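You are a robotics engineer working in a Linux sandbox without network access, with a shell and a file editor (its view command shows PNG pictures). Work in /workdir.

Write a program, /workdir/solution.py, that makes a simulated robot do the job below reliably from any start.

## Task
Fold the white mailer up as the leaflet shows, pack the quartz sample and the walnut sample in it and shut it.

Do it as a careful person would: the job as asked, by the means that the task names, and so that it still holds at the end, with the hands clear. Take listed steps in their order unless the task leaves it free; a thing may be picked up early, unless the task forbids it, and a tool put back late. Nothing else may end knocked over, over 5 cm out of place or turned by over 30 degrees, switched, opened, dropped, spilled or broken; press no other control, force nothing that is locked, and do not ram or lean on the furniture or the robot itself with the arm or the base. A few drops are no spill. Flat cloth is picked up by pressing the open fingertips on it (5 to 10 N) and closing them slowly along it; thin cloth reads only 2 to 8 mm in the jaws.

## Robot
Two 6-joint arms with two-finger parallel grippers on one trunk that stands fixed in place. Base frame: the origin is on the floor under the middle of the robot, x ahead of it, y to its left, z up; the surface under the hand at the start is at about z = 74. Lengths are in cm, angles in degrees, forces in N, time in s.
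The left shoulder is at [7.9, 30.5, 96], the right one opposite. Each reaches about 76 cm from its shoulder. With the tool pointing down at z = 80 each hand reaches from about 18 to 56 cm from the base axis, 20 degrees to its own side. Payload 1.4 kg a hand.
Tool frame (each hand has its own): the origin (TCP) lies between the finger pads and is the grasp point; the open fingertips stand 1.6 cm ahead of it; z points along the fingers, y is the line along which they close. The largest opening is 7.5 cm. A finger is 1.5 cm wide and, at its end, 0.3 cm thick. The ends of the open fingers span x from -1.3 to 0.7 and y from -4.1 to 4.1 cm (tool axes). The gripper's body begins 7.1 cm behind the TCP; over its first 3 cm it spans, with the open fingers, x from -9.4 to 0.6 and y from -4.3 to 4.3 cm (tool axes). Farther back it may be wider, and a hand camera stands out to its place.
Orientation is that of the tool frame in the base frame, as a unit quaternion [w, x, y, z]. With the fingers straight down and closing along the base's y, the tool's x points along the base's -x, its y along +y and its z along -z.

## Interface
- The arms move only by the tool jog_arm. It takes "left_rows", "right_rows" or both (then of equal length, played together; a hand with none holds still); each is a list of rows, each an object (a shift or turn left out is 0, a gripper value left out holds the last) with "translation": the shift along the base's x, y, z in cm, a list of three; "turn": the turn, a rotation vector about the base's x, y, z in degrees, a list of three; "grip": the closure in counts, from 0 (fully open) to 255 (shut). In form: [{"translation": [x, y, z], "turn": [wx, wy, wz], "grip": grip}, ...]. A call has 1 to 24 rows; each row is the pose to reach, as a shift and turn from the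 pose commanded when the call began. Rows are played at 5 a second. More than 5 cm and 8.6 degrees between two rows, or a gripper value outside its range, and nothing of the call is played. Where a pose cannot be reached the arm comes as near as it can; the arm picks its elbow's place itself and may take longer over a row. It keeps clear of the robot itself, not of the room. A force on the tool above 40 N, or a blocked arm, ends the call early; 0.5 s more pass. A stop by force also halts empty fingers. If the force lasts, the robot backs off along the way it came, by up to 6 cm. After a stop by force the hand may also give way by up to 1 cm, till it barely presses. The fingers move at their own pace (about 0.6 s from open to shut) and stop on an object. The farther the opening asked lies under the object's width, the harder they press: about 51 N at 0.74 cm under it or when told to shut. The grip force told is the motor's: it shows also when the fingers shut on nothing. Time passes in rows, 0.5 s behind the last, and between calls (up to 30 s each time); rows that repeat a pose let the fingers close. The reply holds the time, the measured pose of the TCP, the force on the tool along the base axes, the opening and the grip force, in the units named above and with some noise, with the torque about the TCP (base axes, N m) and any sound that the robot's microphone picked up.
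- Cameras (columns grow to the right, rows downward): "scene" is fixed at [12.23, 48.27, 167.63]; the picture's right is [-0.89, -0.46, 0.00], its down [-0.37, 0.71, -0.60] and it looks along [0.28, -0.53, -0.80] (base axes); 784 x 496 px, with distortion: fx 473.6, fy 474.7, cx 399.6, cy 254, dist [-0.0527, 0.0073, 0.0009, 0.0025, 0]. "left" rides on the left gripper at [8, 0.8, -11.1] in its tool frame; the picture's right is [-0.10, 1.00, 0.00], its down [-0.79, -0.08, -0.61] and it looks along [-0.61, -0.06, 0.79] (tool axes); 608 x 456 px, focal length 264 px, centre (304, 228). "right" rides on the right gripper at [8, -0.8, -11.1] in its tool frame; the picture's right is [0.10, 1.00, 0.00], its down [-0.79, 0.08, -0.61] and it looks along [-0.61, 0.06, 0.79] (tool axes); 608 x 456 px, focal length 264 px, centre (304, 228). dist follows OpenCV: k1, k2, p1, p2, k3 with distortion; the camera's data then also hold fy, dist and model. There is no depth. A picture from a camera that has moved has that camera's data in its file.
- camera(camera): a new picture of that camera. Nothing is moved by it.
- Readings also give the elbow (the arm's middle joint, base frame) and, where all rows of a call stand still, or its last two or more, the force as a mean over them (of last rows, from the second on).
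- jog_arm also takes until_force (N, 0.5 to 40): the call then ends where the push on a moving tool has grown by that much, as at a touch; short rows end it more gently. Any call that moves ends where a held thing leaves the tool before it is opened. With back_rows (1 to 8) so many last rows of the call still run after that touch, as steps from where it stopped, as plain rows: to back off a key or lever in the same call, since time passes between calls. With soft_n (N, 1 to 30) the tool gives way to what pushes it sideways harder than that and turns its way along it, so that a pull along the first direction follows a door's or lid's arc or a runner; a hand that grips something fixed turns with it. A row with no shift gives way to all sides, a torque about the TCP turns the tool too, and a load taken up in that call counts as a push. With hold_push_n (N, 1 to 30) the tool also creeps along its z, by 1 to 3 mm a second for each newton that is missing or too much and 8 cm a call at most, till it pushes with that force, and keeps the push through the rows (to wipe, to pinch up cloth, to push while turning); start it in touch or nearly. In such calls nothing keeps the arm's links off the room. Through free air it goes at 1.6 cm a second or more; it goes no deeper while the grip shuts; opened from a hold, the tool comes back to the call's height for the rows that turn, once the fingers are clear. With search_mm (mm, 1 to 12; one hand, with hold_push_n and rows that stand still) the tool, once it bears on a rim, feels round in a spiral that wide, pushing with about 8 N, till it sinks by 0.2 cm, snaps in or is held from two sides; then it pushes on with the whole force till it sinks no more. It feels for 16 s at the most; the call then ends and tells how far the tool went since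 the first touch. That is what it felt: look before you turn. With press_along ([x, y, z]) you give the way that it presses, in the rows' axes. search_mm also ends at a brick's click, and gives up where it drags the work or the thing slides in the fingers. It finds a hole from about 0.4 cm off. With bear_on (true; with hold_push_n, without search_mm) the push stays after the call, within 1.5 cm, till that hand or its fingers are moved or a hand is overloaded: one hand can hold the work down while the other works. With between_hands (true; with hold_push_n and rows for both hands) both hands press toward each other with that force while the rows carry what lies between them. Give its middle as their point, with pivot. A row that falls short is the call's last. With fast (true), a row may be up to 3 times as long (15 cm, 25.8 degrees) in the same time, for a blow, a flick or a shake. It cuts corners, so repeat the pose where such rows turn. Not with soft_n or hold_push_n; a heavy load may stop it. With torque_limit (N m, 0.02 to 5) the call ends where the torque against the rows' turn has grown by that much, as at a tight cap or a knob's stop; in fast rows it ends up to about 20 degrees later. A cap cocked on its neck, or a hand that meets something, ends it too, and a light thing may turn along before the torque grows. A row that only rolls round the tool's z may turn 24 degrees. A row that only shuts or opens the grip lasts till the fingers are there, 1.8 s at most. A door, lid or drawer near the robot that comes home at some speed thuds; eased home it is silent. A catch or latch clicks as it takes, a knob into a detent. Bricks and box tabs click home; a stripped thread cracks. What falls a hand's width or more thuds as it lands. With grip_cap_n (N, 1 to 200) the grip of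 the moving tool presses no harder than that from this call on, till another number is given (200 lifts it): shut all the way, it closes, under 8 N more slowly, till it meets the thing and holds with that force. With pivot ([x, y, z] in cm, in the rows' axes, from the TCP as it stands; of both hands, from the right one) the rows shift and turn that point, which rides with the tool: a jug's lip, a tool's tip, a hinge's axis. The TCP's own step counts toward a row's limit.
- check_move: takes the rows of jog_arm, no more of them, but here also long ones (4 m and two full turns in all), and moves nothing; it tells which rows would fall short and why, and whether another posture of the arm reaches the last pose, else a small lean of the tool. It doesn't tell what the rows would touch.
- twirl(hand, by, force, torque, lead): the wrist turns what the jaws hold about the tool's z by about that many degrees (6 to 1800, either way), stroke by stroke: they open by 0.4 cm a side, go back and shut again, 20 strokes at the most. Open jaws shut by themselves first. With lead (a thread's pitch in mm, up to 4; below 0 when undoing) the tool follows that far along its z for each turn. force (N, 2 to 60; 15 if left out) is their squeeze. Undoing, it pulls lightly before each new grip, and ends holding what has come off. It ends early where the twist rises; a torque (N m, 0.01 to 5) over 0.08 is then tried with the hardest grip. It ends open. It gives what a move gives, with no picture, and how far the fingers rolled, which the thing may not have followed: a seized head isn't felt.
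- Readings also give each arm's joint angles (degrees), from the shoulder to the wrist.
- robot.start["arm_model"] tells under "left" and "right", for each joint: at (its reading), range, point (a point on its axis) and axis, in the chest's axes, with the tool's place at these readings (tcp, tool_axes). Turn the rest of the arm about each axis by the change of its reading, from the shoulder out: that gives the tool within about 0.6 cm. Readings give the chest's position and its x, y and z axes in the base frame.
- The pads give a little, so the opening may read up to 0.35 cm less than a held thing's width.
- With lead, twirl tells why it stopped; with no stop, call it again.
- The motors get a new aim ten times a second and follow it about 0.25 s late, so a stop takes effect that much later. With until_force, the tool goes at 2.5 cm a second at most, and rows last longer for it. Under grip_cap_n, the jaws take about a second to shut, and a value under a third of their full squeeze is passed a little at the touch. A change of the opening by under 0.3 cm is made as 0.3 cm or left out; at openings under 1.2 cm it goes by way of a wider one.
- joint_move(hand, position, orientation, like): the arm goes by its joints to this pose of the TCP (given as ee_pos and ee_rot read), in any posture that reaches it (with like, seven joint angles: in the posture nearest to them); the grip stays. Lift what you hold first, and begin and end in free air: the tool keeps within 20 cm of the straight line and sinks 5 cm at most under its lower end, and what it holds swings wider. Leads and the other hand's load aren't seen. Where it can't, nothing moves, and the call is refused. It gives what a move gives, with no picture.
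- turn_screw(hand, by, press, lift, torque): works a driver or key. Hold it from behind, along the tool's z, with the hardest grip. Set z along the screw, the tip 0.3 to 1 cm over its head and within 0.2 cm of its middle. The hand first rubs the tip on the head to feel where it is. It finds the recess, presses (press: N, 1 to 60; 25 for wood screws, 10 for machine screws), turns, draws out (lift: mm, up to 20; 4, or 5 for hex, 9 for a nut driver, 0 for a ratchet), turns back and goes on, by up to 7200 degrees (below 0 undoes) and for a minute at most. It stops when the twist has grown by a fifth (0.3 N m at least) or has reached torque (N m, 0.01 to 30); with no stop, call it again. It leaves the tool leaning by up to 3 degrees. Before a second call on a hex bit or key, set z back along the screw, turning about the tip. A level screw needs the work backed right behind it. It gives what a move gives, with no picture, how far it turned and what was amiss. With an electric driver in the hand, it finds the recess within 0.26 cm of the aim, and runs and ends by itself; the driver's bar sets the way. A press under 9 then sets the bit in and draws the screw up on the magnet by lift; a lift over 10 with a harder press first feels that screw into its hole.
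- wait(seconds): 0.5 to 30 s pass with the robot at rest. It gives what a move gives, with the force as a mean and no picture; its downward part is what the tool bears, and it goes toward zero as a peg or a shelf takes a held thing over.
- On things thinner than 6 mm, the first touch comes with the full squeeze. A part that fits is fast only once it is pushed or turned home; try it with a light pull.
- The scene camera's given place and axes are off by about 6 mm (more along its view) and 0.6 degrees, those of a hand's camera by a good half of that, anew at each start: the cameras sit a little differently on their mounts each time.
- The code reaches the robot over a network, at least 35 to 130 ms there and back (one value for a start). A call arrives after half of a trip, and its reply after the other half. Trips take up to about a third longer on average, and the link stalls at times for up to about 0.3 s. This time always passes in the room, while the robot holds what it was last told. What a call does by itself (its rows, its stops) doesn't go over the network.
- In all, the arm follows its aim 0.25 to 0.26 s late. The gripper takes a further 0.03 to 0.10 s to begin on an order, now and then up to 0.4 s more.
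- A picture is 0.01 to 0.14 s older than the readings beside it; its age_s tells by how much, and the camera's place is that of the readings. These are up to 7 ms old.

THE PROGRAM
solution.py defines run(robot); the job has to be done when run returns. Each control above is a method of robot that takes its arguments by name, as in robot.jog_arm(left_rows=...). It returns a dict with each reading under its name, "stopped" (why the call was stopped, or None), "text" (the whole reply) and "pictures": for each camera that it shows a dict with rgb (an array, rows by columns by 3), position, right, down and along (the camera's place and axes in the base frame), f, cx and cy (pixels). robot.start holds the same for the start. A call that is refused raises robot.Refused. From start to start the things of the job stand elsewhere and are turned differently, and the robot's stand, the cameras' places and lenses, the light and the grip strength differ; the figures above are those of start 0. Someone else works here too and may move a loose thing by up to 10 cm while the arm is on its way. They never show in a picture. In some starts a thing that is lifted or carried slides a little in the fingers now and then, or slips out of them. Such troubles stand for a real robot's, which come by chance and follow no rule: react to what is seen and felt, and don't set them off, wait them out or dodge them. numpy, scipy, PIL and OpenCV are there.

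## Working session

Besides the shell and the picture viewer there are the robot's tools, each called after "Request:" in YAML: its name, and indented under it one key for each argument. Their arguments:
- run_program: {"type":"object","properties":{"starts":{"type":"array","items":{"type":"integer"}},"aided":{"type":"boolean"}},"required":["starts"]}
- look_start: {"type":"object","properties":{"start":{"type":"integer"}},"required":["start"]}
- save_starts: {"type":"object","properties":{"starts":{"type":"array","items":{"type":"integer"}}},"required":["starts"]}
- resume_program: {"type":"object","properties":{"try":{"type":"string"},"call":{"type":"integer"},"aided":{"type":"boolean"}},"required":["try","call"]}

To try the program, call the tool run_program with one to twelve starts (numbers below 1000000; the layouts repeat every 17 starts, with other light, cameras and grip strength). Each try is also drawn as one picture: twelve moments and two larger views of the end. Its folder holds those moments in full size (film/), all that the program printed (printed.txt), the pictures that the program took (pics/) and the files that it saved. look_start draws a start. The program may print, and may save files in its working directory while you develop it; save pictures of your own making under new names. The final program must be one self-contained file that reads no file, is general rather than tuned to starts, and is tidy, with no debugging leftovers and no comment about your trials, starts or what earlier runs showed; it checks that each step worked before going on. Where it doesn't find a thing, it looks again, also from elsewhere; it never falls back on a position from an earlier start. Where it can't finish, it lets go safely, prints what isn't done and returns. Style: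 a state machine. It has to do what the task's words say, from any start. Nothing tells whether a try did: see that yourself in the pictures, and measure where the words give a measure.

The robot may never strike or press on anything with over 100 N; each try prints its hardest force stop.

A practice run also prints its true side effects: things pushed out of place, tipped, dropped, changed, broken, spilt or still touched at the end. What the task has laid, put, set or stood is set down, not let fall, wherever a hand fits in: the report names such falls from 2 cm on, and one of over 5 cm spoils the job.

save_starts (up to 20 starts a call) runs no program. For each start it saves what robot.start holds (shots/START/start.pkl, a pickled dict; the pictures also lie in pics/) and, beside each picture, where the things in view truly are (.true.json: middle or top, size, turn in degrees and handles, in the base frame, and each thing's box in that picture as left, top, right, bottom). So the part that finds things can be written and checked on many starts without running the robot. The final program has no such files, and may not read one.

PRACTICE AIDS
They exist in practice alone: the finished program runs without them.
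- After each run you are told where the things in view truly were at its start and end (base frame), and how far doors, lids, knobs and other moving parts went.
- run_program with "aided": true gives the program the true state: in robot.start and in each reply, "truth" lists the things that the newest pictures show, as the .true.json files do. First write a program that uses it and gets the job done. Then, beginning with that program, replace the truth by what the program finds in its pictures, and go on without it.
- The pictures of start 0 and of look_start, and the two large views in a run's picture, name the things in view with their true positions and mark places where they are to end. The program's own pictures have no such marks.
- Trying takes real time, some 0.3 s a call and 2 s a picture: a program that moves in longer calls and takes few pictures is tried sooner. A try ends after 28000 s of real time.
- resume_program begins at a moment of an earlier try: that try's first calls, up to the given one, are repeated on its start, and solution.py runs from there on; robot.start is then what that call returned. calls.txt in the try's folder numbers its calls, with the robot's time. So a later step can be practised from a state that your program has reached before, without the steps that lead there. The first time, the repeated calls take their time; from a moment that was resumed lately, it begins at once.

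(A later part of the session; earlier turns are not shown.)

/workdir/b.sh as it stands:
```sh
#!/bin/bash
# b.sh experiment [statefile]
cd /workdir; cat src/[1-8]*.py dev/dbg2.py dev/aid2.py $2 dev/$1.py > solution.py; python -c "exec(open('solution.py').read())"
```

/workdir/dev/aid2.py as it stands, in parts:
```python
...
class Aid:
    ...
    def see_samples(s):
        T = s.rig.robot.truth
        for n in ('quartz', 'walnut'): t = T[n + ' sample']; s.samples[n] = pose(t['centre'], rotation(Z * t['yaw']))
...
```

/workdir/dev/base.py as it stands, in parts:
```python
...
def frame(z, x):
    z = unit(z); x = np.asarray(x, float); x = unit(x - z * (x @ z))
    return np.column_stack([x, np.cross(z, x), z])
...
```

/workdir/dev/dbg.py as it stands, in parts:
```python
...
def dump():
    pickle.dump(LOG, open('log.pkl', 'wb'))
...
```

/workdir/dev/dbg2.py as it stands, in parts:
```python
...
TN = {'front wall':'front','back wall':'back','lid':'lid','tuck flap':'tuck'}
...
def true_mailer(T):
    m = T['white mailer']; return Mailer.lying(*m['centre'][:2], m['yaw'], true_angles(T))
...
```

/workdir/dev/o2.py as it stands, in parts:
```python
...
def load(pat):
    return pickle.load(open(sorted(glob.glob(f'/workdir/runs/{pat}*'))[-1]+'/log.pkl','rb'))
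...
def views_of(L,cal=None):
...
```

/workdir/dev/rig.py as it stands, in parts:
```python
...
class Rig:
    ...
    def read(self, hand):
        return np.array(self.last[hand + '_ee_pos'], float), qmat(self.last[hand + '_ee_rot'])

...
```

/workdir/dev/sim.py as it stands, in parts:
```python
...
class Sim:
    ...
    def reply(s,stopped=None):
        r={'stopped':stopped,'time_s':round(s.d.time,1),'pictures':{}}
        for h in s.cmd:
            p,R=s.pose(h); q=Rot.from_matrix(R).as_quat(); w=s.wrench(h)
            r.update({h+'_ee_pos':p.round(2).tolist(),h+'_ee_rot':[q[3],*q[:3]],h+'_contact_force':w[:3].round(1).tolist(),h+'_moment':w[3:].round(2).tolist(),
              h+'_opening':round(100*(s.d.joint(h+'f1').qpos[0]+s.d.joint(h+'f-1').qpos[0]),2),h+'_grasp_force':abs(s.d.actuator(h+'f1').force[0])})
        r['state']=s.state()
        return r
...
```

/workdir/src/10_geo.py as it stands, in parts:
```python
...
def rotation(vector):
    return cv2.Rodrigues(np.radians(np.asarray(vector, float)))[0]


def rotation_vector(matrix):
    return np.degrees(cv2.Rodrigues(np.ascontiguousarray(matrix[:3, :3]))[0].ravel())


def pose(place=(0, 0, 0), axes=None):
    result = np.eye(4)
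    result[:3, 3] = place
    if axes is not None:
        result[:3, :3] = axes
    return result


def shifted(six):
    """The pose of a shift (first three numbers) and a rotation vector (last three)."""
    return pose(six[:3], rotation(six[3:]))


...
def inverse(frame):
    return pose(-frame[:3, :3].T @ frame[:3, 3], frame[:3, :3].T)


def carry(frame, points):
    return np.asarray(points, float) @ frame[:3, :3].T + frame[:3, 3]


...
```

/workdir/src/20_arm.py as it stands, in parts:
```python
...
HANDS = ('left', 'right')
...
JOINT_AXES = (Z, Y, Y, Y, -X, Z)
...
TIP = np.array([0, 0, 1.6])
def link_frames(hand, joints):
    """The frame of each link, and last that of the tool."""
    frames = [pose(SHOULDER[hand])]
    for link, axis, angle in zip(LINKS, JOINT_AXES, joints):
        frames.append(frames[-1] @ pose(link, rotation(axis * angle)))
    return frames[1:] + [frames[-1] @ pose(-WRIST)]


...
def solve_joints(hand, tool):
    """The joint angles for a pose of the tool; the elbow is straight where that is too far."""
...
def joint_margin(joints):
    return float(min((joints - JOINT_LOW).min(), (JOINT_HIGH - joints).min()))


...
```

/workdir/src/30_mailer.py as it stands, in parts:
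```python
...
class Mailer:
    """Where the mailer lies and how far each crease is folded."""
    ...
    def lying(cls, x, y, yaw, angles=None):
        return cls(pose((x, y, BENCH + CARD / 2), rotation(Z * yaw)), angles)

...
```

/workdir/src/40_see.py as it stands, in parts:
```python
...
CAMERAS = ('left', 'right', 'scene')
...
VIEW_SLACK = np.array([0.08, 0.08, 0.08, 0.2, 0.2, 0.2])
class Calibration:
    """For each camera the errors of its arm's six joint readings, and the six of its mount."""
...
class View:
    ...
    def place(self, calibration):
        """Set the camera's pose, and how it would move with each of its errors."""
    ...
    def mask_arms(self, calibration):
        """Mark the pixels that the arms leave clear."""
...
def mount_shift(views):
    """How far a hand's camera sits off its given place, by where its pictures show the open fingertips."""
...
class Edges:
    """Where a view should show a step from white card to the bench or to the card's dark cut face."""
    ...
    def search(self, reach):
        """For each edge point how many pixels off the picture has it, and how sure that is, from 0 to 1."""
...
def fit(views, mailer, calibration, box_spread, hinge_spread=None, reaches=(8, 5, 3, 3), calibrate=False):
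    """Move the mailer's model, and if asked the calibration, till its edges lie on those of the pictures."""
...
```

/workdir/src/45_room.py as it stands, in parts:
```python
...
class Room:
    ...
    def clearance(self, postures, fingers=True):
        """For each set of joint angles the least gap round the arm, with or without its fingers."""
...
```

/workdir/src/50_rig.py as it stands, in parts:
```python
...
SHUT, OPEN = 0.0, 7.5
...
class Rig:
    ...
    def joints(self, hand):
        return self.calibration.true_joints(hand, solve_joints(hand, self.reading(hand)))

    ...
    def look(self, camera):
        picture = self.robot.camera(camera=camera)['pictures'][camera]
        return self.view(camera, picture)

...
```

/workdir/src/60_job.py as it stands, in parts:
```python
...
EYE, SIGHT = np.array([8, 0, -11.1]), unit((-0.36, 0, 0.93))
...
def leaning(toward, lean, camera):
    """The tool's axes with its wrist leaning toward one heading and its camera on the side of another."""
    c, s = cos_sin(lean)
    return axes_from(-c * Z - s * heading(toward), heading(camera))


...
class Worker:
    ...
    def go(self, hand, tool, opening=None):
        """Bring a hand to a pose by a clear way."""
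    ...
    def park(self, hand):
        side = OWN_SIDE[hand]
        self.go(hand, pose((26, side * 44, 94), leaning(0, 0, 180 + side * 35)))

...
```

```bash
cd /workdir && cat > dev/o3.py <<'EOF'
exec(open('/workdir/dev/o2.py').read())
from scipy.optimize import least_squares
def fine_truth(T):
    """blank pose from all panel centres/pivots (flat only)"""
    m=true_mailer(T); A=[];B=[]
    for n,t in T.items():
        if n[13:] in TN and 'pivot' in t:
            for key in ('pivot','centre'):
                loc=REF.get((n,key))
                if loc is not None: A.append(loc); B.append(t[key][:2])
    if len(A)<6: return m
    A=np.array(A);B=np.array(B); a=A-A.mean(0); b=B-B.mean(0); yaw=math.atan2((a[:,0]*b[:,1]-a[:,1]*b[:,0]).sum(),(a*b).sum()); R=rotation(Z*math.degrees(yaw))[:2,:2]
    return Mailer.lying(*(B.mean(0)-R@A.mean(0)),math.degrees(yaw))
REF={}
def _ref():
    import json; acc={}
    for f in glob.glob('/workdir/shots/*/pics/*.true.json'):
        T={t['name']:t for t in json.load(open(f))['things']}
        if 'white mailer' not in T: continue
        B=inverse(true_mailer(T).frame)
        for n,t in T.items():
            if n[13:] in TN:
                for key in ('pivot','centre'): acc.setdefault((n,key),[]).append(carry(B,t[key])[:2])
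    for k,v in acc.items(): REF[k]=np.mean(v,0)
_ref()
def free_camera(v,m,cal):
    """true camera pose by a free fit"""
    global VIEW_SLACK
    keep=VIEW_SLACK; VIEW_SLACK=np.array([2,2,2,4,4,4.])
    v.place(cal).mask_arms(cal); fit([v],m,cal,np.zeros(6),None,(30,20,12,8,5,3,2,2)); VIEW_SLACK=keep
    e=Edges(v,m); o,s=e.search(2); return v.frame.copy(),(s>.5).sum(),len(s),np.sqrt(np.mean(o[s>.5]**2)) if (s>.5).any() else 9
EOF
cat > /tmp/a.py <<'EOF'
exec(open('/workdir/dev/o3.py').read())
for pat in ('048_start2','048_start0','048_start4'):
    L=load(pat); V=views_of(L); cal=Calibration(np.array([e['before']['errors'] for e in L if e.get('before')][-1]))
    print(pat); D={'left':[], 'right':[]}
    for v in V:
        if v.camera=='scene' or v.n>124: continue
        m=fine_truth({k:t for k,t in v.truth.items()}) if v.n<35 else true_mailer(v.truth)
        F,a,b,r=free_camera(v,m,cal); q=v.joints[v.camera]; read=link_frames(v.camera,q)[6]@v.mount
        if v.n<35: print(v.n,v.camera,a,b,round(r,2),q.round(0),'dpos',(F[:3,3]-read[:3,3]).round(2),'drot',rotation_vector(F[:3,:3]@read[:3,:3].T).round(2))
EOF
python /tmp/a.py
```

```text
048_start2
5 left 87 95 0.36 [3 27 127 -16 -35 -91] dpos [1.13 -0.27 -0.66] drot [1.02 3.53 -0.68]
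7 left 134 135 0.47 [-18 22 103 27 2 -85] dpos [0.47 0.28 -0.8] drot [2.55 4.24 -1.34]
9 left 137 139 0.42 [8 73 34 88 -49 -57] dpos [1.18 -0.31 0.37] drot [-0.35 3.15 -0.95]
12 left 134 136 0.41 [-34 53 35 91 22 -54] dpos [0.49 0.49 0.15] drot [3.47 4.24 -1.41]
15 left 79 81 0.3 [-36 35 76 59 20 102] dpos [1.13 0.04 -0.64] drot [4.36 4.04 -1.15]
17 left 131 134 0.37 [-10 25 93 43 -23 107] dpos [0.29 0.02 -0.84] drot [2.05 4.06 -0.95]
22 right 133 134 0.46 [43 29 107 -4 1 -94] dpos [0.39 -0.26 0.2] drot [-1.78 0.05 1.12]
24 right 95 108 0.34 [66 61 56 35 -51 -41] dpos [0.25 -0.04 0.12] drot [-2.68 0.26 0.92]
26 right 140 149 0.44 [53 65 22 73 -25 56] dpos [-0.11 -0.54 -0.08] drot [-1.99 0.73 1.57]
28 right 100 106 0.47 [50 38 85 20 -20 100] dpos [-0.38 -0.18 -0.5] drot [-2.33 0.43 1.3]
30 right 74 82 0.32 [27 47 88 5 29 106] dpos [0.02 -0.34 -0.2] drot [-1.16 -0.18 1.02]
32 right 112 114 0.44 [32 58 30 75 17 109] dpos [0.09 -0.26 -0.12] drot [-1.04 0.3 1.25]
048_start0
5 left 105 109 0.38 [-35 40 92 2 -25 -101] dpos [0.48 0.52 -0.28] drot [3.18 2.39 -0.14]
7 left 133 148 0.56 [-29 71 26 57 -42 -42] dpos [-0 0.94 0.31] drot [3.02 2.24 -0.42]
10 left 98 103 0.37 [-63 71 24 56 32 30] dpos [0.61 1.4 0.59] drot [4.42 0.55 -0.43]
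12 left 155 163 0.46 [-45 62 30 59 -12 40] dpos [0.53 1.66 0.21] drot [3.83 1.55 -0.23]
14 left 115 123 0.45 [-67 50 81 5 38 93] dpos [1 0.79 0.15] drot [4.33 0.34 -0.31]
16 left 138 140 0.37 [-44 38 78 25 -12 106] dpos [1.02 1.13 -0.34] drot [3.46 1.65 -0.04]
21 right 114 121 0.34 [28 16 142 -22 -17 -110] dpos [-0.07 -0.35 -0.25] drot [0.09 0.79 -0.81]
23 right 148 152 0.39 [3 21 94 50 20 -101] dpos [-0.33 -0.17 0.1] drot [-0.07 1.34 -1.1]
26 right 123 130 0.36 [33 49 47 90 -31 81] dpos [0.31 0.01 -0.14] drot [-0.52 -0.46 -1.12]
29 right 117 117 0.46 [-15 19 132 -6 39 86] dpos [0.32 -0.38 0.28] drot [1.07 1.17 -1.05]
31 right 130 130 0.38 [29 3 129 14 -24 87] dpos [0.07 -0.22 0.05] drot [0.01 0.4 -0.67]
33 right 119 119 0.38 [11 25 83 61 -1 104] dpos [0.16 -0.11 0.14] drot [-0.28 0.54 -1.03]
048_start4
5 left 109 114 0.46 [-14 27 114 3 -39 -82] dpos [0.18 0.11 -0.52] drot [0.36 -1.38 -0.53]
7 left 88 93 0.39 [-10 70 38 75 -55 -35] dpos [0.14 -0.04 -0.84] drot [-0.39 -1.76 -0.44]
10 left 124 129 0.52 [-60 65 26 88 39 -22] dpos [0.67 -0.09 -0.48] drot [0.19 0.5 -0.56]
13 left 106 107 0.44 [-68 47 80 41 51 84] dpos [0.49 -0.13 -0.93] drot [0.47 0.72 -0.49]
15 left 88 88 0.33 [-38 27 117 -6 -10 101] dpos [-0.06 -0.6 -0.22] drot [0.14 -0.67 -0.98]
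17 left 81 82 0.32 [-38 50 46 75 -9 102] dpos [-0.12 -0.29 -0.52] drot [-0.63 -0.21 -0.71]
22 right 166 168 0.43 [24 8 138 -12 15 -107] dpos [0.39 -0.36 -0.54] drot [-1.18 1.45 -0]
24 right 96 98 0.48 [56 28 116 3 -34 -86] dpos [0.8 -0.44 -0.32] drot [-2.33 0.73 0.39]
26 right 174 178 0.44 [17 28 81 55 25 -40] dpos [0.1 -0.43 -0.12] drot [-1.16 1.75 0.26]
29 right 97 102 0.47 [7 34 111 6 41 86] dpos [0.27 -0.02 -0.18] drot [-0.27 1.91 0.58]
31 right 121 127 0.48 [36 13 125 2 -11 89] dpos [0.06 -0.64 -0.69] drot [-1.47 1.89 0.65]
33 right 142 146 0.45 [48 41 65 68 -30 92] dpos [0.19 -0.98 -0.67] drot [-1.78 1.43 0.2]
```

View /workdir/runs/048_start2/film.png

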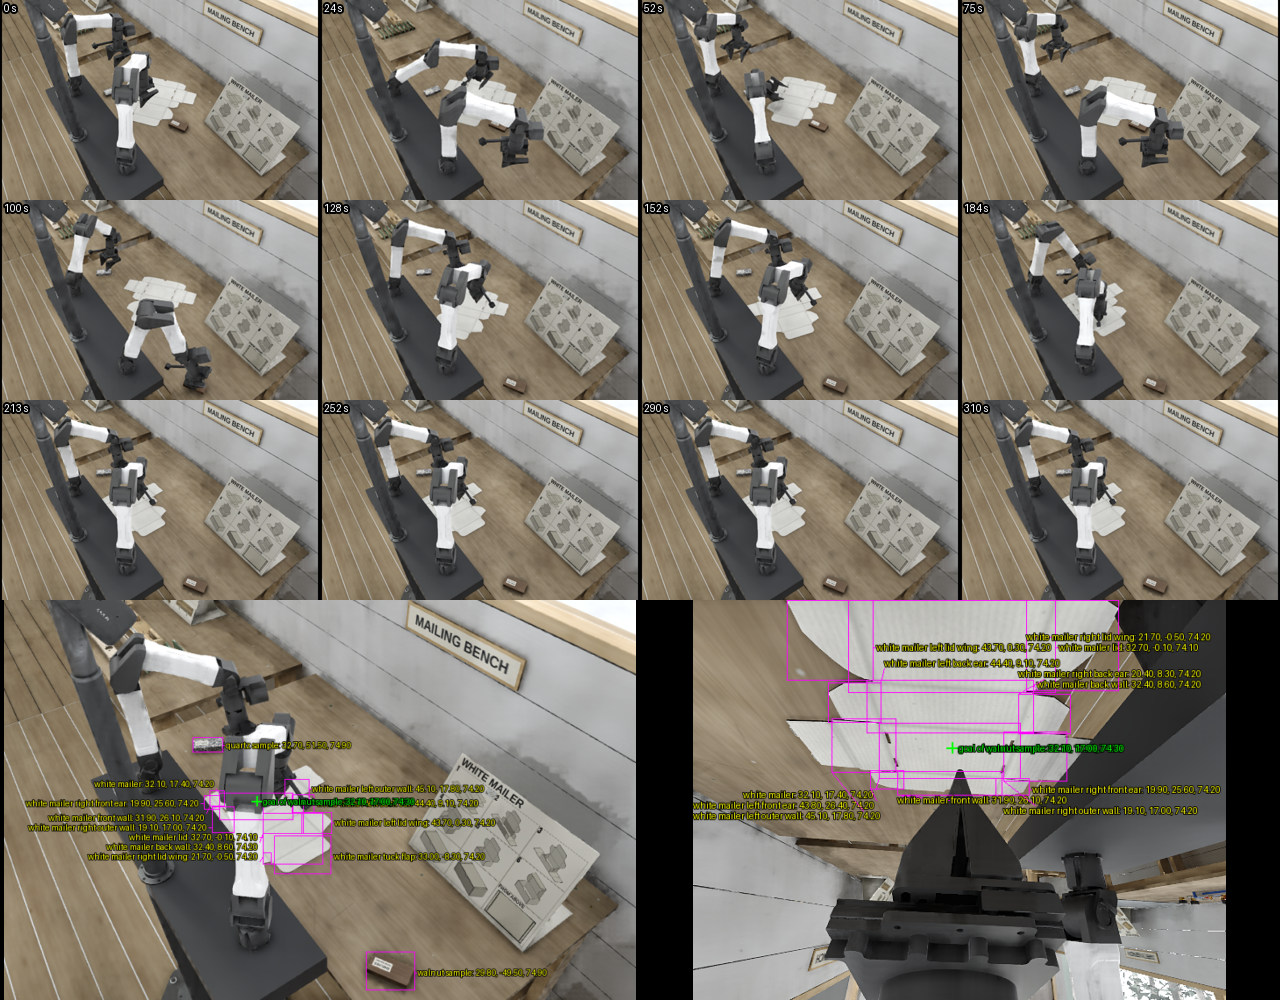

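```bash
cd /workdir && cat > dev/c15.py <<'EOF'
class Exp(Closer, SideFolder, WallFolder, Dragger, Packer): pass
def main(robot):
    J = type('J', (Aid, Exp), {})(robot); robot.job = J; rig = J.rig
    for h in HANDS: J.park(h)
    rig.look('scene'); T = robot.truth; J.mailer = true_mailer(T); J.edge = 20
    J.fixtures = [(pose((78, -45, 89)), np.array([(21,30,0),(-21,30,0),(-21,-30,0),(21,-30,0)], float), 30)]
    J.see_samples()
    for hand in HANDS:
        random, room, found = np.random.default_rng(2), J.room(hand), []
        for _ in range(4000):
            axes = leaning(random.uniform(0, 360), random.uniform(0, 80), random.uniform(0, 360))
            sight = axes @ SIGHT; target = carry(J.mailer.frame, (0, 3, 0)) + random.normal(size=3) * (5, 5, 0)
            tool = pose(target - sight * random.uniform(20, 42) - axes @ EYE, axes)
            if sight[2] < -0.4 and joint_margin(solve_joints(hand, tool)) > 6: found.append(tool)
        found = found[:600]; gaps = room.clearance([solve_joints(hand, t) for t in found]); tools = [t for t, g in zip(found, gaps) if g > 3.5]
        P = np.array([solve_joints(hand, t) for t in tools]) * (2, 1, 1, 1, 1.5, 0.5); chosen = [0]
        while len(chosen) < 21: chosen.append(int(np.linalg.norm(P[:, None] - P[chosen], axis=2).min(1).argmax()))
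        chosen = chosen[1:]; cur = chosen[0]
        while chosen:
            cur = min(chosen, key=lambda k: np.linalg.norm(P[k] - P[cur])); chosen.remove(cur)
            try: J.go(hand, tools[cur], OPEN)
            except Setback: continue
            rig.look(hand)
        J.park(hand)
    rig.look('scene')
EOF
./b.sh c15
```

```text
(no output)
```

Request:
run_program:
  starts: [7,12,2]
  aided: true

```text
start 7: the program ran to its end; ended at 204 s after 102 calls; force stops 0; side effects: none; picture: runs/049_start7/film.png
truly, at the start (base frame, cm): white mailer middle [42.5, -5.8, 74.1], turned 162.0 degrees; quartz sample middle [38.4, 25.5, 74.9], turned 172.0 degrees; white mailer inside top [42.4, -6.2, 74.3], turned 162.0 degrees; walnut sample middle [49.9, -42.0, 74.9], turned -8.0 degrees; white mailer right front ear middle [33.9, 6.2, 74.1], turned to -0.0 degrees (shut 90.0, open 0.0); white mailer lid middle [37.0, -22.4, 74.1], turned to -0.0 degrees (shut 90.0, open 0.0); white mailer back wall middle [39.7, -14.2, 74.1], turned to -0.0 degrees (shut 90.0, open 0.0); white mailer right lid wing middle [26.5, -18.9, 74.1], turned to 0.0 degrees (shut 90.0, open 0.0); white mailer right outer wall middle [30.2, -1.7, 74.1], turned to -0.0 degrees (shut 90.0, open 0.0); white mailer right wall top middle [26.9, -0.6, 74.1], turned to -0.0 degrees (shut 90.0, open 0.0); white mailer right back ear middle [28.4, -10.3, 74.1], turned to 0.0 degrees (shut 90.0, open 0.0); white mailer right inner wall middle [23.6, 0.5, 74.1], turned to -0.0 degrees (shut 90.0, open 0.0); white mailer tuck flap middle [34.4, -30.2, 74.1], turned to -0.0 degrees (shut 90.0, open 0.0); white mailer front wall middle [45.3, 2.5, 74.1], turned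 to 0.0 degrees (shut 90.0, open 0.0); white mailer left lid wing middle [47.4, -25.9, 74.1], turned to 0.0 degrees (shut 90.0, open 0.0); white mailer left back ear middle [51.1, -17.9, 74.1], turned to 0.0 degrees (shut 90.0, open 0.0)
truly, at the end (base frame, cm): white mailer middle [42.5, -5.8, 74.1], turned 162.0 degrees; quartz sample middle [38.4, 25.5, 74.9], turned 172.0 degrees; white mailer inside top [42.4, -6.2, 74.3], turned 162.0 degrees; walnut sample middle [49.9, -42.0, 74.9], turned -8.0 degrees; white mailer tuck flap middle [34.4, -30.2, 74.1], turned to -0.0 degrees (shut 90.0, open 0.0); white mailer lid middle [37.0, -22.4, 74.1], turned to -0.0 degrees (shut 90.0, open 0.0); white mailer right lid wing middle [26.5, -18.9, 74.1], turned to 0.0 degrees (shut 90.0, open 0.0); white mailer left lid wing middle [47.4, -25.9, 74.1], turned to 0.0 degrees (shut 90.0, open 0.0); white mailer back wall middle [39.7, -14.2, 74.1], turned to -0.0 degrees (shut 90.0, open 0.0); white mailer right back ear middle [28.4, -10.3, 74.1], turned to 0.0 degrees (shut 90.0, open 0.0); white mailer left back ear middle [51.1, -17.9, 74.1], turned to 0.0 degrees (shut 90.0, open 0.0)
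truly, parts that move: white mailer right front ear turns from 90 (shut) to 0 (open) degrees: -0 at the start, -0 to -0 on the way, -0 at the end; white mailer lid turns from 90 (shut) to 0 (open) degrees: -0 at the start, -0 to -0 on the way, -0 at the end; white mailer back wall turns from 90 (shut) to 0 (open) degrees: -0 at the start, -0 to -0 on the way, -0 at the end; white mailer right lid wing turns from 90 (shut) to 0 (open) degrees: 0 at the start, 0 to 0 on the way, 0 at the end; white mailer right outer wall turns from 90 (shut) to 0 (open) degrees: -0 at the start, -0 to -0 on the way, -0 at the end; white mailer right wall top turns from 90 (shut) to 0 (open) degrees: -0 at the start, -0 to -0 on the way, -0 at the end; white mailer right back ear turns from 90 (shut) to 0 (open) degrees: 0 at the start, 0 to 0 on the way, 0 at the end; white mailer right inner wall turns from 90 (shut) to 0 (open) degrees: -0 at the start, -0 to -0 on the way, -0 at the end

start 12: the program ran to its end; ended at 209 s after 102 calls; force stops 0; side effects: none; picture: runs/049_start12/film.png
truly, at the start (base frame, cm): white mailer middle [38.3, -0.4, 74.1], turned -58.0 degrees; quartz sample middle [57.8, 34.8, 74.9], turned -142.0 degrees; white mailer inside top [38.6, -0.2, 74.3], turned -58.0 degrees; walnut sample middle [37.7, -33.0, 74.9], turned -42.0 degrees; white mailer front wall middle [30.9, -5.0, 74.1], turned to 0.0 degrees (shut 90.0, open 0.0); white mailer right front ear middle [37.3, -15.2, 74.1], turned to -0.0 degrees (shut 90.0, open 0.0); white mailer right outer wall middle [45.2, -11.4, 74.1], turned to -0.0 degrees (shut 90.0, open 0.0); white mailer right wall top middle [47.0, -14.4, 74.1], turned to 0.0 degrees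 (shut 90.0, open 0.0); white mailer left front ear middle [24.6, 5.2, 74.1], turned to -0.0 degrees (shut 90.0, open 0.0); white mailer right inner wall middle [48.8, -17.3, 74.1], turned to 0.0 degrees (shut 90.0, open 0.0); white mailer right back ear middle [52.0, -6.0, 74.1], turned to 0.0 degrees (shut 90.0, open 0.0); white mailer back wall middle [45.8, 4.2, 74.1], turned to -0.0 degrees (shut 90.0, open 0.0); white mailer left outer wall middle [31.4, 10.6, 74.1], turned to -0.0 degrees (shut 90.0, open 0.0); white mailer left wall top middle [29.6, 13.6, 74.1], turned to 0.0 degrees (shut 90.0, open 0.0); white mailer left back ear middle [39.3, 14.4, 74.1], turned to 0.0 degrees (shut 90.0, open 0.0); white mailer left inner wall middle [27.8, 16.5, 74.1], turned to 0.0 degrees (shut 90.0, open 0.0)
truly, at the end (base frame, cm): white mailer middle [38.3, -0.4, 74.1], turned -58.0 degrees; quartz sample middle [57.8, 34.8, 74.9], turned -142.0 degrees; walnut sample middle [37.7, -33.0, 74.9], turned -42.0 degrees; white mailer left inner wall middle [27.8, 16.5, 74.1], turned to 0.0 degrees (shut 90.0, open 0.0); white mailer right front ear middle [37.3, -15.2, 74.1], turned to -0.0 degrees (shut 90.0, open 0.0); white mailer left wall top middle [29.6, 13.6, 74.1], turned to 0.0 degrees (shut 90.0, open 0.0); white mailer left back ear middle [39.3, 14.4, 74.1], turned to 0.0 degrees (shut 90.0, open 0.0); white mailer left lid wing middle [47.3, 18.2, 74.1], turned to 0.0 degrees (shut 90.0, open 0.0); white mailer left outer wall middle [31.4, 10.6, 74.1], turned to -0.0 degrees (shut 90.0, open 0.0); white mailer right inner wall middle [48.8, -17.3, 74.1], turned to 0.0 degrees (shut 90.0, open 0.0); white mailer right wall top middle [47.0, -14.4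, 74.1], turned to 0.0 degrees (shut 90.0, open 0.0); white mailer right outer wall middle [45.2, -11.4, 74.1], turned to -0.0 degrees (shut 90.0, open 0.0); white mailer front wall middle [30.9, -5.0, 74.1], turned to 0.0 degrees (shut 90.0, open 0.0); white mailer left front ear middle [24.6, 5.2, 74.1], turned to -0.0 degrees (shut 90.0, open 0.0)
truly, parts that move: white mailer front wall turns from 90 (shut) to 0 (open) degrees: 0 at the start, 0 to 0 on the way, 0 at the end; white mailer right front ear turns from 90 (shut) to 0 (open) degrees: -0 at the start, -0 to -0 on the way, -0 at the end; white mailer right outer wall turns from 90 (shut) to 0 (open) degrees: -0 at the start, -0 to -0 on the way, -0 at the end; white mailer right wall top turns from 90 (shut) to 0 (open) degrees: 0 at the start, 0 to 0 on the way, 0 at the end; white mailer left front ear turns from 90 (shut) to 0 (open) degrees: -0 at the start, -0 to -0 on the way, -0 at the end; white mailer right inner wall turns from 90 (shut) to 0 (open) degrees: 0 at the start, 0 to 0 on the way, 0 at the end; white mailer right back ear turns from 90 (shut) to 0 (open) degrees: 0 at the start, 0 to 0 on the way, 0 at the end; white mailer back wall turns from 90 (shut) to 0 (open) degrees: -0 at the start, -0 to -0 on the way, -0 at the end

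start 2: the program ran to its end; ended at 173 s after 95 calls; force stops 0; side effects: none; picture: runs/049_start2/film.png
truly, at the start (base frame, cm): white mailer middle [53.5, 13.6, 74.1], turned 126.0 degrees; quartz sample middle [28.4, 30.8, 74.9], turned 176.0 degrees; white mailer inside top [53.2, 13.4, 74.3], turned 126.0 degrees; walnut sample middle [45.6, -16.3, 74.9], turned 115.0 degrees; white mailer tuck flap middle [32.8, -1.7, 74.1], turned to -0.0 degrees (shut 90.0, open 0.0); white mailer lid middle [39.5, 3.2, 74.1], turned to -0.0 degrees (shut 90.0, open 0.0); white mailer right lid wing middle [32.9, 12.1, 74.1], turned to 0.0 degrees (shut 90.0, open 0.0); white mailer left lid wing middle [46.0, -5.6, 74.1], turned to 0.0 degrees (shut 90.0, open 0.0); white mailer right inner wall middle [41.7, 29.6, 74.1], turned to 0.0 degrees (shut 90.0, open 0.0); white mailer right back ear middle [39.5, 18.1, 74.1], turned to 0.0 degrees (shut 90.0, open 0.0); white mailer right wall top middle [43.8, 26.9, 74.1], turned to 0.0 degrees (shut 90.0, open 0.0); white mailer right outer wall middle [45.8, 24.1, 74.1], turned to -0.0 degrees (shut 90.0, open 0.0); white mailer back wall middle [46.4, 8.4, 74.1], turned to -0.0 degrees (shut 90.0, open 0.0); white mailer left back ear middle [53.7, -1.2, 74.1], turned to 0.0 degrees (shut 90.0, open 0.0); white mailer right front ear middle [53.4, 28.4, 74.1], turned to -0.0 degrees (shut 90.0, open 0.0); white mailer left outer wall middle [61.3, 3.1, 74.1], turned to -0.0 degrees (shut 90.0, open 0.0)
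truly, at the end (base frame, cm): white mailer middle [53.5, 13.6, 74.1], turned 126.0 degrees; quartz sample middle [28.4, 30.8, 74.9], turned 176.0 degrees; white mailer inside top [53.2, 13.4, 74.3], turned 126.0 degrees; walnut sample middle [45.6, -16.3, 74.9], turned 115.0 degrees; white mailer right inner wall middle [41.7, 29.6, 74.1], turned to 0.0 degrees (shut 90.0, open 0.0); white mailer right wall top middle [43.8, 26.9, 74.1], turned to 0.0 degrees (shut 90.0, open 0.0); white mailer right outer wall middle [45.8, 24.1, 74.1], turned to -0.0 degrees (shut 90.0, open 0.0); white mailer right back ear middle [39.5, 18.1, 74.1], turned to 0.0 degrees (shut 90.0, open 0.0); white mailer right front ear middle [53.4, 28.4, 74.1], turned to -0.0 degrees (shut 90.0, open 0.0); white mailer right lid wing middle [32.9, 12.1, 74.1], turned to 0.0 degrees (shut 90.0, open 0.0); mailer leaflet middle [68.8, -43.4, 87.3], turned -91.0 degrees; white mailer back wall middle [46.4, 8.4, 74.1], turned to -0.0 degrees (shut 90.0, open 0.0)
truly, parts that move: white mailer tuck flap turns from 90 (shut) to 0 (open) degrees: -0 at the start, -0 to -0 on the way, -0 at the end; white mailer lid turns from 90 (shut) to 0 (open) degrees: -0 at the start, -0 to -0 on the way, -0 at the end; white mailer right lid wing turns from 90 (shut) to 0 (open) degrees: 0 at the start, 0 to 0 on the way, 0 at the end; white mailer left lid wing turns from 90 (shut) to 0 (open) degrees: 0 at the start, 0 to 0 on the way, 0 at the end; white mailer right inner wall turns from 90 (shut) to 0 (open) degrees: 0 at the start, 0 to 0 on the way, 0 at the end; white mailer right back ear turns from 90 (shut) to 0 (open) degrees: 0 at the start, 0 to 0 on the way, 0 at the end; white mailer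 right wall top turns from 90 (shut) to 0 (open) degrees: 0 at the start, 0 to 0 on the way, 0 at the end; white mailer right outer wall turns from 90 (shut) to 0 (open) degrees: -0 at the start, -0 to -0 on the way, -0 at the end
```

```bash
cd /workdir && cat > /tmp/a.py <<'EOF'
exec(open('/workdir/dev/o3.py').read())
DATA={}
for pat in ('049_start7','049_start12','049_start2'):
    L=load(pat); V=views_of(L); T={}
    for v in V: T.update(v.truth)
    m=fine_truth(T); cal=Calibration()
    for h in HANDS:
        W=[v for v in V if v.camera==h][:-1]
        errors=np.zeros((3,12)); errors[CAMERAS.index(h),6:9]=ms=mount_shift(W); c=Calibration(errors)
        for v in W: v.place(c).mask_arms(c)
        _,c=fit(W,m,c,np.zeros(6),None,(30,20,12,8,5,3,2),True)
        rows=[]
        for v in W:
            F,a,b,r=free_camera(v,m,c)
            if a>40 and a>0.85*b: rows.append(dict(q=v.joints[h],mount=v.mount,F=F,n=a,read=v.reply[h+'_joint angles']))
        DATA[pat,h]=(rows,ms); print(pat,h,len(W),len(rows),ms.round(2),c.errors[CAMERAS.index(h)].round(2))
pickle.dump(DATA,open('/workdir/dev/caldata.pkl','wb'))
EOF
python /tmp/a.py; cat > /tmp/b.py <<'EOF'
exec(open('/workdir/dev/o3.py').read())
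DATA=pickle.load(open('/workdir/dev/caldata.pkl','rb'))
MASS=[(1,(-2,0,13),1.24),(2,(-4,0,12),0.85),(3,(-4,0,5),0.46),(4,(0,0,3),0.35),(6,(-3.5,0,-10),0.9)]
def torques(h,q):
    fr=link_frames(h,q); t=np.zeros(6)
    for l,p,mm in MASS:
        P=carry(fr[l],p)
        for j in range(min(l+1,6)): t[j]+=(fr[j][:3,:3]@JOINT_AXES[j])@np.cross(P-fr[j][:3,3],(0,0,-9.81*mm))/100
    return t
def model(h,r,x,kind):
    t=r.setdefault('t',torques(h,r['q'])); dq=x[:6].copy()
    if 'f' in kind: dq=dq+x[12:18]*t
    if 'b' in kind: dq=dq+x[18:24]*np.tanh(t/0.1)
    if 's' in kind: dq=dq+x[24:30]*r['q']/100
    if 'd' in kind: dq=dq+x[30:36]*r['dir']
    return link_frames(h,r['q']+dq)[6]@shifted(x[6:12])@r['mount']
def res(x,h,rows,kind):
    R=[]
    for r in rows:
        F=model(h,r,x,kind); tip=carry(inverse(r['mount']),TIP)
        R+= [*(carry(F,tip)-carry(r['F'],tip))/0.05,*rotation_vector(F[:3,:3]@r['F'][:3,:3].T)/0.15]
    return np.concatenate([R,x/np.array([3]*6+[.5]*3+[.5]*3+[2]*6+[1]*6+[2]*6+[1]*6)])
for (pat,h),(rows,ms) in DATA.items():
    for a,b in zip([rows[0]]+rows,rows): b['dir']=np.sign(b['q']-a['q'])
    for kind in ('','f','fb','fs','fd'):
        s=least_squares(res,np.zeros(36),args=(h,rows,kind)); R=s.fun[:-36].reshape(-1,6); x=s.x
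        print(pat[4:],h[0],f'{kind:3s} pos {np.sqrt((R[:,:3]**2).sum(1).mean())*.05:.3f} rot {np.sqrt((R[:,3:]**2).sum(1).mean())*.15:.3f}',x[:6].round(1),x[6:12].round(2),*(x[k:k+6].round(2) for c,k in zip('fbsd',(12,18,24,30)) if c in kind))
    print('   ms',ms.round(2))
EOF
python /tmp/b.py
```

```text
049_start7 left 20 19 [0.36 -0.24 -0.69] [0.45 -0.04 0.9 -0.56 -1.02 -2.43 0.4 -0.23 -0.78 0.19 -0.1 -0.23]
049_start7 right 20 15 [0.03 0.43 0.13] [-0.02 0.58 -0.86 1.64 -0.53 -4.84 0.01 0.39 0.47 0 0.26 -0.03]
049_start12 left 20 20 [0.26 0.13 -0.31] [-1.22 -0.72 1.19 -3.42 0.68 -0.06 0.25 0.11 -0.76 0.15 -0.47 0.16]
049_start12 right 20 20 [0.57 0.1 -0.62] [-0.73 0.31 0.03 0.89 0.73 0.28 0.61 0.14 -0.6 0.31 0.33 -0.33]
049_start2 left 19 17 [-0.2 -0.23 -0.31] [0.88 2.21 -2.78 5.42 0.32 2.5 -0.11 -0.22 0.14 0.23 0.5 0.08]
049_start2 right 20 16 [0.05 0.08 -0.32] [-0.34 0.55 -0.58 1.16 0.04 -2.12 0.07 0.05 -0.23 -0.03 0.03 0.09]
start7 l     pos 0.266 rot 0.395 [0.5 0 0.8 -0.4 -1.1 -2.6] [0.41 -0.23 -0.8 0.19 -0.11 -0.05]
start7 l f   pos 0.217 rot 0.410 [0.5 -0.7 0.7 -0.3 -1.1 -2.6] [0.4 -0.23 -0.74 0.18 -0.07 -0.05] [-0 0.06 0.04 -0.08 0.48 0.35]
start7 l fb  pos 0.215 rot 0.415 [0.5 -0.7 0.6 -0.3 -1.1 -2.6] [0.4 -0.23 -0.74 0.18 -0.08 -0.05] [-0 0.06 0.04 -0.08 0.74 -0.5] [0 -0.07 0.07 0.04 -0.09 0.11]
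start7 l fs  pos 0.194 rot 0.372 [0.8 -1.1 2.3 -0.2 -1.1 -2.6] [0.39 -0.23 -0.62 0.18 -0.07 -0.05] [-0 0.1 -0.08 0.07 -0.12 2.53] [0.76 -0.97 -0.81 -0.52 -0.26 0.08]
start7 l fd  pos 0.211 rot 0.405 [0.5 -0.7 0.8 -0.3 -1.1 -2.6] [0.4 -0.23 -0.75 0.18 -0.08 -0.05] [0 0.06 0.02 -0.11 0.43 0.4] [-0.05 -0.01 -0.05 -0.03 -0.05 0.01]
   ms [0.36 -0.24 -0.69]
start7 r     pos 0.274 rot 0.493 [-0.1 0.5 -0.7 1.4 -0.6 -4.7] [0.02 0.41 0.5 0.04 0.31 -0.16]
start7 r f   pos 0.221 rot 0.467 [-0.1 0.7 -1 1.2 -0.5 -4.7] [-0.01 0.4 0.47 0.08 0.19 -0.16] [-0 -0.01 0.06 0.29 -1.1 -0.45]
start7 r fb  pos 0.221 rot 0.468 [-0.1 0.7 -0.9 1.2 -0.5 -4.7] [-0.01 0.4 0.47 0.07 0.19 -0.16] [-0 -0.01 0.05 0.24 -1.19 0.01] [0 -0.01 -0.1 0.05 0.03 -0.06]
start7 r fs  pos 0.215 rot 0.451 [-0 0.9 -1.8 1.4 -0.6 -4.7] [0.01 0.4 0.39 0.05 0.25 -0.16] [0 -0.03 0.16 0.04 0.22 -1.18] [-0.38 0.31 0.17 -0.29 1.21 -0.02]
start7 r fd  pos 0.205 rot 0.465 [-0.1 0.7 -1 1.2 -0.5 -4.8] [-0.01 0.42 0.46 0.03 0.18 -0.17] [0 -0.02 0.04 0.31 -1.08 -2.39] [-0.11 -0.01 -0.08 -0.05 0.03 -0.09]
   ms [0.03 0.43 0.13]
start12 l     pos 0.492 rot 0.905 [-1.1 -0.4 1.4 -4 0.5 0.4] [0.19 0.14 -1.15 0.14 -0.35 0]
start12 l f   pos 0.402 rot 0.937 [-1.1 -1.5 1.2 -3.8 0.5 0.4] [0.17 0.13 -1.08 0.12 -0.26 0] [0 0.09 0.1 -0.47 0.44 -3.45]
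start12 l fb  pos 0.406 rot 0.907 [-1.2 -1.3 1.1 -3.8 0.5 0.3] [0.16 0.13 -1.09 0.16 -0.26 -0] [0 0.09 0.1 -0.6 -0.21 -0.31] [0 -0.15 0.12 0.2 0.24 -0.35]
start12 l fs  pos 0.363 rot 0.866 [-0.9 -3 4.8 -5.9 0.6 0.3] [0.13 0.12 -0.95 0.15 -0.27 -0] [-0 0.34 -0.38 1.37 -0.48 -3.67] [0.79 -3.51 -0.78 1.93 -0.75 -0.21]
start12 l fd  pos 0.390 rot 0.938 [-1.2 -1.5 1.4 -3.9 0.5 0.3] [0.16 0.15 -1.07 0.09 -0.25 -0] [0 0.09 0.07 -0.29 0.39 -4.4] [0.08 0 -0.02 0.13 -0.02 -0.15]
   ms [0.26 0.13 -0.31]
start12 r     pos 0.239 rot 0.490 [-0.8 0.3 0 0.9 0.8 -0.1] [0.62 0.22 -0.57 0.36 0.34 -0.02]
start12 r f   pos 0.221 rot 0.491 [-0.8 0.1 -0.5 0.7 0.8 -0] [0.6 0.2 -0.57 0.37 0.31 -0.02] [0 0.02 0.11 0.22 -0.22 -0.98]
start12 r fb  pos 0.221 rot 0.492 [-0.8 0.1 -0.4 0.7 0.8 -0] [0.6 0.2 -0.57 0.37 0.31 -0.02] [0 0.02 0.11 0.22 -0.25 -0.33] [0 0.01 -0.05 0.01 0.01 -0.08]
start12 r fs  pos 0.214 rot 0.484 [-0.8 0.2 -0.7 1.1 0.8 -0.1] [0.63 0.2 -0.56 0.36 0.42 -0.02] [0 -0.01 0.16 0.02 2.03 0.14] [0.03 0.29 -0.07 -0.38 2.26 0.07]
start12 r fd  pos 0.204 rot 0.472 [-0.7 0.1 -0.7 0.8 0.7 -0] [0.61 0.21 -0.58 0.34 0.33 -0.02] [0 0.03 0.14 0.12 -0.05 -1.11] [-0.1 -0.03 0.05 -0.08 0.04 -0.01]
   ms [0.57 0.1 -0.62]
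start2 l     pos 0.679 rot 0.815 [0.6 1.6 -2.9 5.7 0.4 2.1] [0.01 -0.4 0.88 0.16 0.35 0.09]
start2 l f   pos 0.530 rot 0.929 [0.6 2.8 -1.8 5.5 0.3 2.2] [0.01 -0.4 0.82 -0.05 0.2 0.09] [-0 -0.09 -0.3 0.57 -1.18 -2.36]
start2 l fb  pos 0.529 rot 0.933 [0.6 2.6 -1.6 5.4 0.3 2.2] [0.01 -0.4 0.82 -0.05 0.2 0.09] [-0 -0.09 -0.3 0.51 -1.07 -0.99] [-0 0.28 -0.18 0.09 -0.04 -0.2]
start2 l fs  pos 0.427 rot 0.903 [0.1 3.5 -7.5 5.6 0.2 2.3] [-0.02 -0.35 0.49 -0.16 -0.04 0.09] [0 -0.09 0.28 -0.21 -1.93 -8.54] [-2.15 1.02 2.11 0.67 -1.1 -0.42]
start2 l fd  pos 0.499 rot 0.951 [0.6 3 -1.9 5.5 0.3 2.2] [-0.02 -0.39 0.79 -0.05 0.03 0.09] [-0 -0.1 -0.29 0.58 -1.74 -2.19] [-0.15 0.02 -0 0.03 -0.4 0.02]
   ms [-0.2 -0.23 -0.31]
start2 r     pos 0.234 rot 0.383 [-0.4 0.6 -0.6 1 0.1 -2] [0.1 -0.01 -0.31 -0.08 0.06 -0.05]
start2 r f   pos 0.221 rot 0.393 [-0.4 0.3 -0.6 0.7 0.1 -2] [0.1 -0.01 -0.27 -0.05 0.08 -0.05] [0 0.03 0.02 0.43 -0.06 0.1]
start2 r fb  pos 0.219 rot 0.400 [-0.4 0.2 -0.6 0.7 0 -2] [0.1 -0.01 -0.27 -0.06 0.07 -0.05] [-0 0.03 0.02 0.43 0.24 0.15] [0 0.03 -0.06 0.01 -0.1 -0.01]
start2 r fs  pos 0.193 rot 0.386 [0.1 0.5 -2.1 1 -0 -2] [0.09 -0.01 -0.45 -0.06 0.02 -0.05] [0 0.04 0.12 0.07 -0.38 -2.17] [-0.93 0.28 0.67 0.09 -0.69 -0.15]
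start2 r fd  pos 0.204 rot 0.370 [-0.4 0.1 -0.8 0.6 0 -1.9] [0.06 -0.01 -0.29 -0.06 0.04 -0.05] [-0 0.04 0.04 0.54 -0.01 -0.74] [-0.11 -0.04 0.03 0.06 -0.03 -0.06]
   ms [0.05 0.08 -0.32]
```

```bash
cd /workdir && cat > /tmp/c.py <<'EOF'
exec(open('/tmp/b.py').read().split('def model')[0])
for key in [('049_start2','left'),('049_start12','left')]:
    rows,ms=DATA[key]; h=key[1]; print(key)
    for r in rows:
        read=link_frames(h,r['q'])[6]; true=r['F']@inverse(pose(ms)@r['mount'])
        print(r['n'],r['q'].round(0),'dq',(solve_joints(h,true)-r['q']).round(1),'dp',(true[:3,3]-read[:3,3]).round(2),'drot',rotation_vector(true[:3,:3]@read[:3,:3].T).round(1),'tool',rotation_vector(read[:3,:3].T@true[:3,:3]).round(1))
print(rows[0]['read'],rows[0]['q'])
EOF
python /tmp/c.py
```

```text
('049_start2', 'left')
156 [-58 4 143 -6 44 83] dq [3.9 4.1 -1.2 -1 -1.4 6.7] dp [1.38 1 -1.15] drot [6.4 2.1 -0.8] tool [3.5 1.2 5.7]
157 [-30 -12 155 -16 16 68] dq [1.8 7 -2.7 0.6 -0.6 3.2] dp [0.68 0.56 -1.81] drot [4.5 4 -0.6] tool [4.3 2.4 3.4]
166 [-26 9 115 25 -14 -18] dq [0.4 3.9 -3.2 4.6 0.5 2.4] dp [-0.18 0.7 -1.36] drot [3.4 3.6 -1.4] tool [-2.2 4.6 0.7]
138 [-6 -2 132 12 -23 93] dq [-0.6 4.7 -3.3 3.5 1.1 1.3] dp [0.16 -0.03 -1.69] drot [2.1 4.2 -0.9] tool [4.8 0.5 -0.2]
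160 [4 5 90 70 -12 53] dq [-0.9 3.3 -2.6 4 0.6 0.7] dp [-0.44 -0.31 -0.7] drot [0.5 4.6 -1.4] tool [3.5 3.2 0.6]
148 [-25 -11 102 71 15 79] dq [1.2 3.3 -1.4 2.7 0.4 2.6] dp [0.08 0.78 -0.89] drot [3.1 4.4 -1.1] tool [4.6 1.5 2.7]
64 [-42 24 104 26 3 108] dq [1.7 3.7 -4.2 5.8 0.6 3.4] dp [0.71 1.23 -1.42] drot [5 2.9 -1.2] tool [5.5 -0.7 2.1]
193 [-52 7 109 49 41 -6] dq [2.2 2.9 -1.5 2.1 0.3 4.4] dp [0.65 1.47 -0.53] drot [5.7 3.3 -1] tool [-1.1 4.1 5.2]
193 [-59 31 75 79 49 84] dq [2.2 2.6 -2.3 2.8 1.5 4.1] dp [1.38 0.92 -0.27] drot [6 2.3 -0.7] tool [3.6 1.5 5.1]
99 [-37 54 47 73 25 45] dq [1.2 4.7 -7.2 7.3 0.8 2.7] dp [0.38 1.3 -0.37] drot [4.4 4.2 -1.2] tool [2.9 4 3.8]
131 [-22 47 49 74 -13 110] dq [0.3 5.1 -7.8 7.7 1.2 1.8] dp [-0.12 0.66 -1.02] drot [3 3.8 -1.3] tool [5 -0.6 0.5]
104 [-16 59 41 82 -10 -83] dq [-0.1 5 -8.5 7.8 0.6 1.4] dp [-0.49 0.21 -0.44] drot [1.6 3.8 -1.6] tool [-4.3 -0 0.8]
163 [-37 6 88 67 12 -93] dq [0.9 3.8 -2.8 3.9 0.3 2.5] dp [0.02 0.84 -1.33] drot [4 3.7 -1.4] tool [-4.9 -0.7 2.8]
140 [-40 68 22 90 41 -90] dq [1 9.7 -15.7 11.6 0.7 2.8] dp [-0.37 1.73 -1.38] drot [5.2 5.3 -1.1] tool [-4.8 -0.5 5.7]
140 [8 5 154 -30 -41 -62] dq [-2.3 5 -3.2 1.6 1.9 -0.5] dp [0.65 -0.64 -1.57] drot [0.5 3.8 -0.6] tool [-3.3 1.5 -1.5]
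164 [36 -2 136 39 -56 3] dq [-4.4 1.1 0.3 -3.1 0.3 -6.2] dp [0.4 -1.55 -0.19] drot [-2 2.8 -1] tool [0.2 2.7 -2.3]
123 [17 63 57 78 -66 4] dq [-1.3 2.4 -4.9 4.3 -0.1 -1.3] dp [0.55 -0.79 0.34] drot [-0.8 2.9 -0.7] tool [-0.2 1.9 -2.5]
('049_start12', 'left')
148 [-83 12 96 62 42 67] dq [-2.7 0.9 -1.7 0.2 0.7 -2.3] dp [-1.34 -1.31 0.34] drot [-2.1 -0.6 -0.9] tool [-2.1 -0.7 -0.8]
106 [-60 15 118 15 36 37] dq [-2.2 -1.3 0.6 -1.3 1.4 -0.8] dp [-0.67 -0.98 0.84] drot [-1.8 -1.9 -0.9] tool [-1.8 -2.1 -0.5]
91 [-51 21 107 20 -6 1] dq [-2 -1.7 2.2 -4.4 1.7 -0.3] dp [-0.36 -1.07 0.71] drot [-2.2 -3.4 -0.9] tool [-0.7 -3.7 1.8]
137 [-34 30 86 51 -1 91] dq [-1.3 -2.2 2.6 -3.5 0.4 -0] dp [-0.17 -0.96 0.7] drot [-1.5 -2.8 -1.2] tool [-3.1 0.1 1.3]
162 [-37 20 70 91 -0 -21] dq [-1.4 -2.3 2.3 -3.8 0.4 -0.2] dp [0.05 -0.85 0.04] drot [-2 -3.2 -1.2] tool [0.9 -3.7 1.2]
128 [-43 54 32 94 3 -111] dq [-1 -3.1 5.2 -5.2 0.8 0] dp [-0.12 -0.77 0.25] drot [-1.5 -2.8 -1] tool [3.2 0.4 0.8]
71 [-26 62 38 62 -28 -12] dq [-0.7 -4.1 7.5 -7.2 0.8 0.3] dp [-0.03 -0.46 0.28] drot [-1 -4 -0.7] tool [0.1 -3.2 2.7]
69 [-21 33 96 25 -26 -76] dq [-0.8 -2.3 3.3 -4.6 1.1 0.5] dp [-0.21 -0.32 0.56] drot [-0.3 -4 -0.7] tool [2.7 -1.5 2.7]
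134 [-3 -11 134 22 -35 -92] dq [-0.3 -4.1 2.2 -1.9 0.9 0.8] dp [-0.43 0.04 0.8] drot [0.9 -4.3 -0.4] tool [2.9 -0.6 3.2]
129 [22 12 146 -7 -58 -77] dq [1.3 -3.2 2.2 -1.1 0.1 2.7] dp [-0.57 0.33 0.49] drot [2.5 -3.8 0] tool [1.8 -1.2 4]
206 [8 -17 121 70 -35 97] dq [0.5 -3.4 1.2 -0.9 0.1 1.8] dp [0.15 0.21 0.64] drot [0.9 -4 -1] tool [-2.7 0.5 3.2]
181 [-31 -35 119 73 -0 -25] dq [-3.2 -2.8 0.2 -1.1 1.7 -1.8] dp [-0.06 -0.69 0.77] drot [-1.4 -3.6 -0.8] tool [1.3 -3.6 1.1]
163 [-38 -23 149 5 -2 -74] dq [-2.5 -4.4 1.4 -0.6 2.6 -0.2] dp [-0.4 -0.34 1.24] drot [-1.1 -3.7 -0.3] tool [3.2 -1.7 1.4]
114 [-29 18 128 -10 -24 73] dq [-1.2 -2.7 2.6 -3.5 1.3 0.4] dp [-0.25 -0.39 1.37] drot [-0.8 -3.8 -0.5] tool [-2.9 -0.5 2.5]
135 [-48 -36 145 24 16 101] dq [-4 -3.2 0.1 0.8 3.1 -1.6] dp [-0.83 -0.67 1.32] drot [-1.6 -2.5 -0.6] tool [-3 0.7 0.2]
116 [-41 33 82 53 36 -57] dq [-1.4 -1.9 2.2 -2.9 0.8 -0.1] dp [-0.26 -0.88 0.55] drot [-1.3 -2.5 -1.1] tool [2.2 -1.9 -0.5]
130 [-70 44 54 80 35 -18] dq [-1.8 -0.3 0.1 -2 0.6 -0.8] dp [-0.83 -1.37 0.13] drot [-2.3 -1.4 -1.1] tool [0.4 -2.8 -0.7]
108 [-50 65 26 95 16 71] dq [-1.3 -2.3 4.2 -4.7 -0 -0.1] dp [-0.34 -1.3 -0.01] drot [-2.2 -1.9 -1.2] tool [-3 -0.9 0.3]
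188 [-68 0 97 74 19 -96] dq [-2.6 -0.5 -0 -1.8 1.3 -1.5] dp [-0.68 -1.25 0.51] drot [-2.3 -1.9 -1] tool [3.2 -0.4 0.1]
137 [-5 72 36 92 -62 -112] dq [-0.1 -4.8 9.1 -8.4 0.8 0.9] dp [-0.75 0.04 -0.03] drot [0.3 -4.9 -0.7] tool [2.1 -0.1 4.5]
[82.8, 11.6, 0.0, 110.0, 48.1, 132.2, -66.7] [-82.8 11.7 96.3 61.7 42.3 66.7]
```

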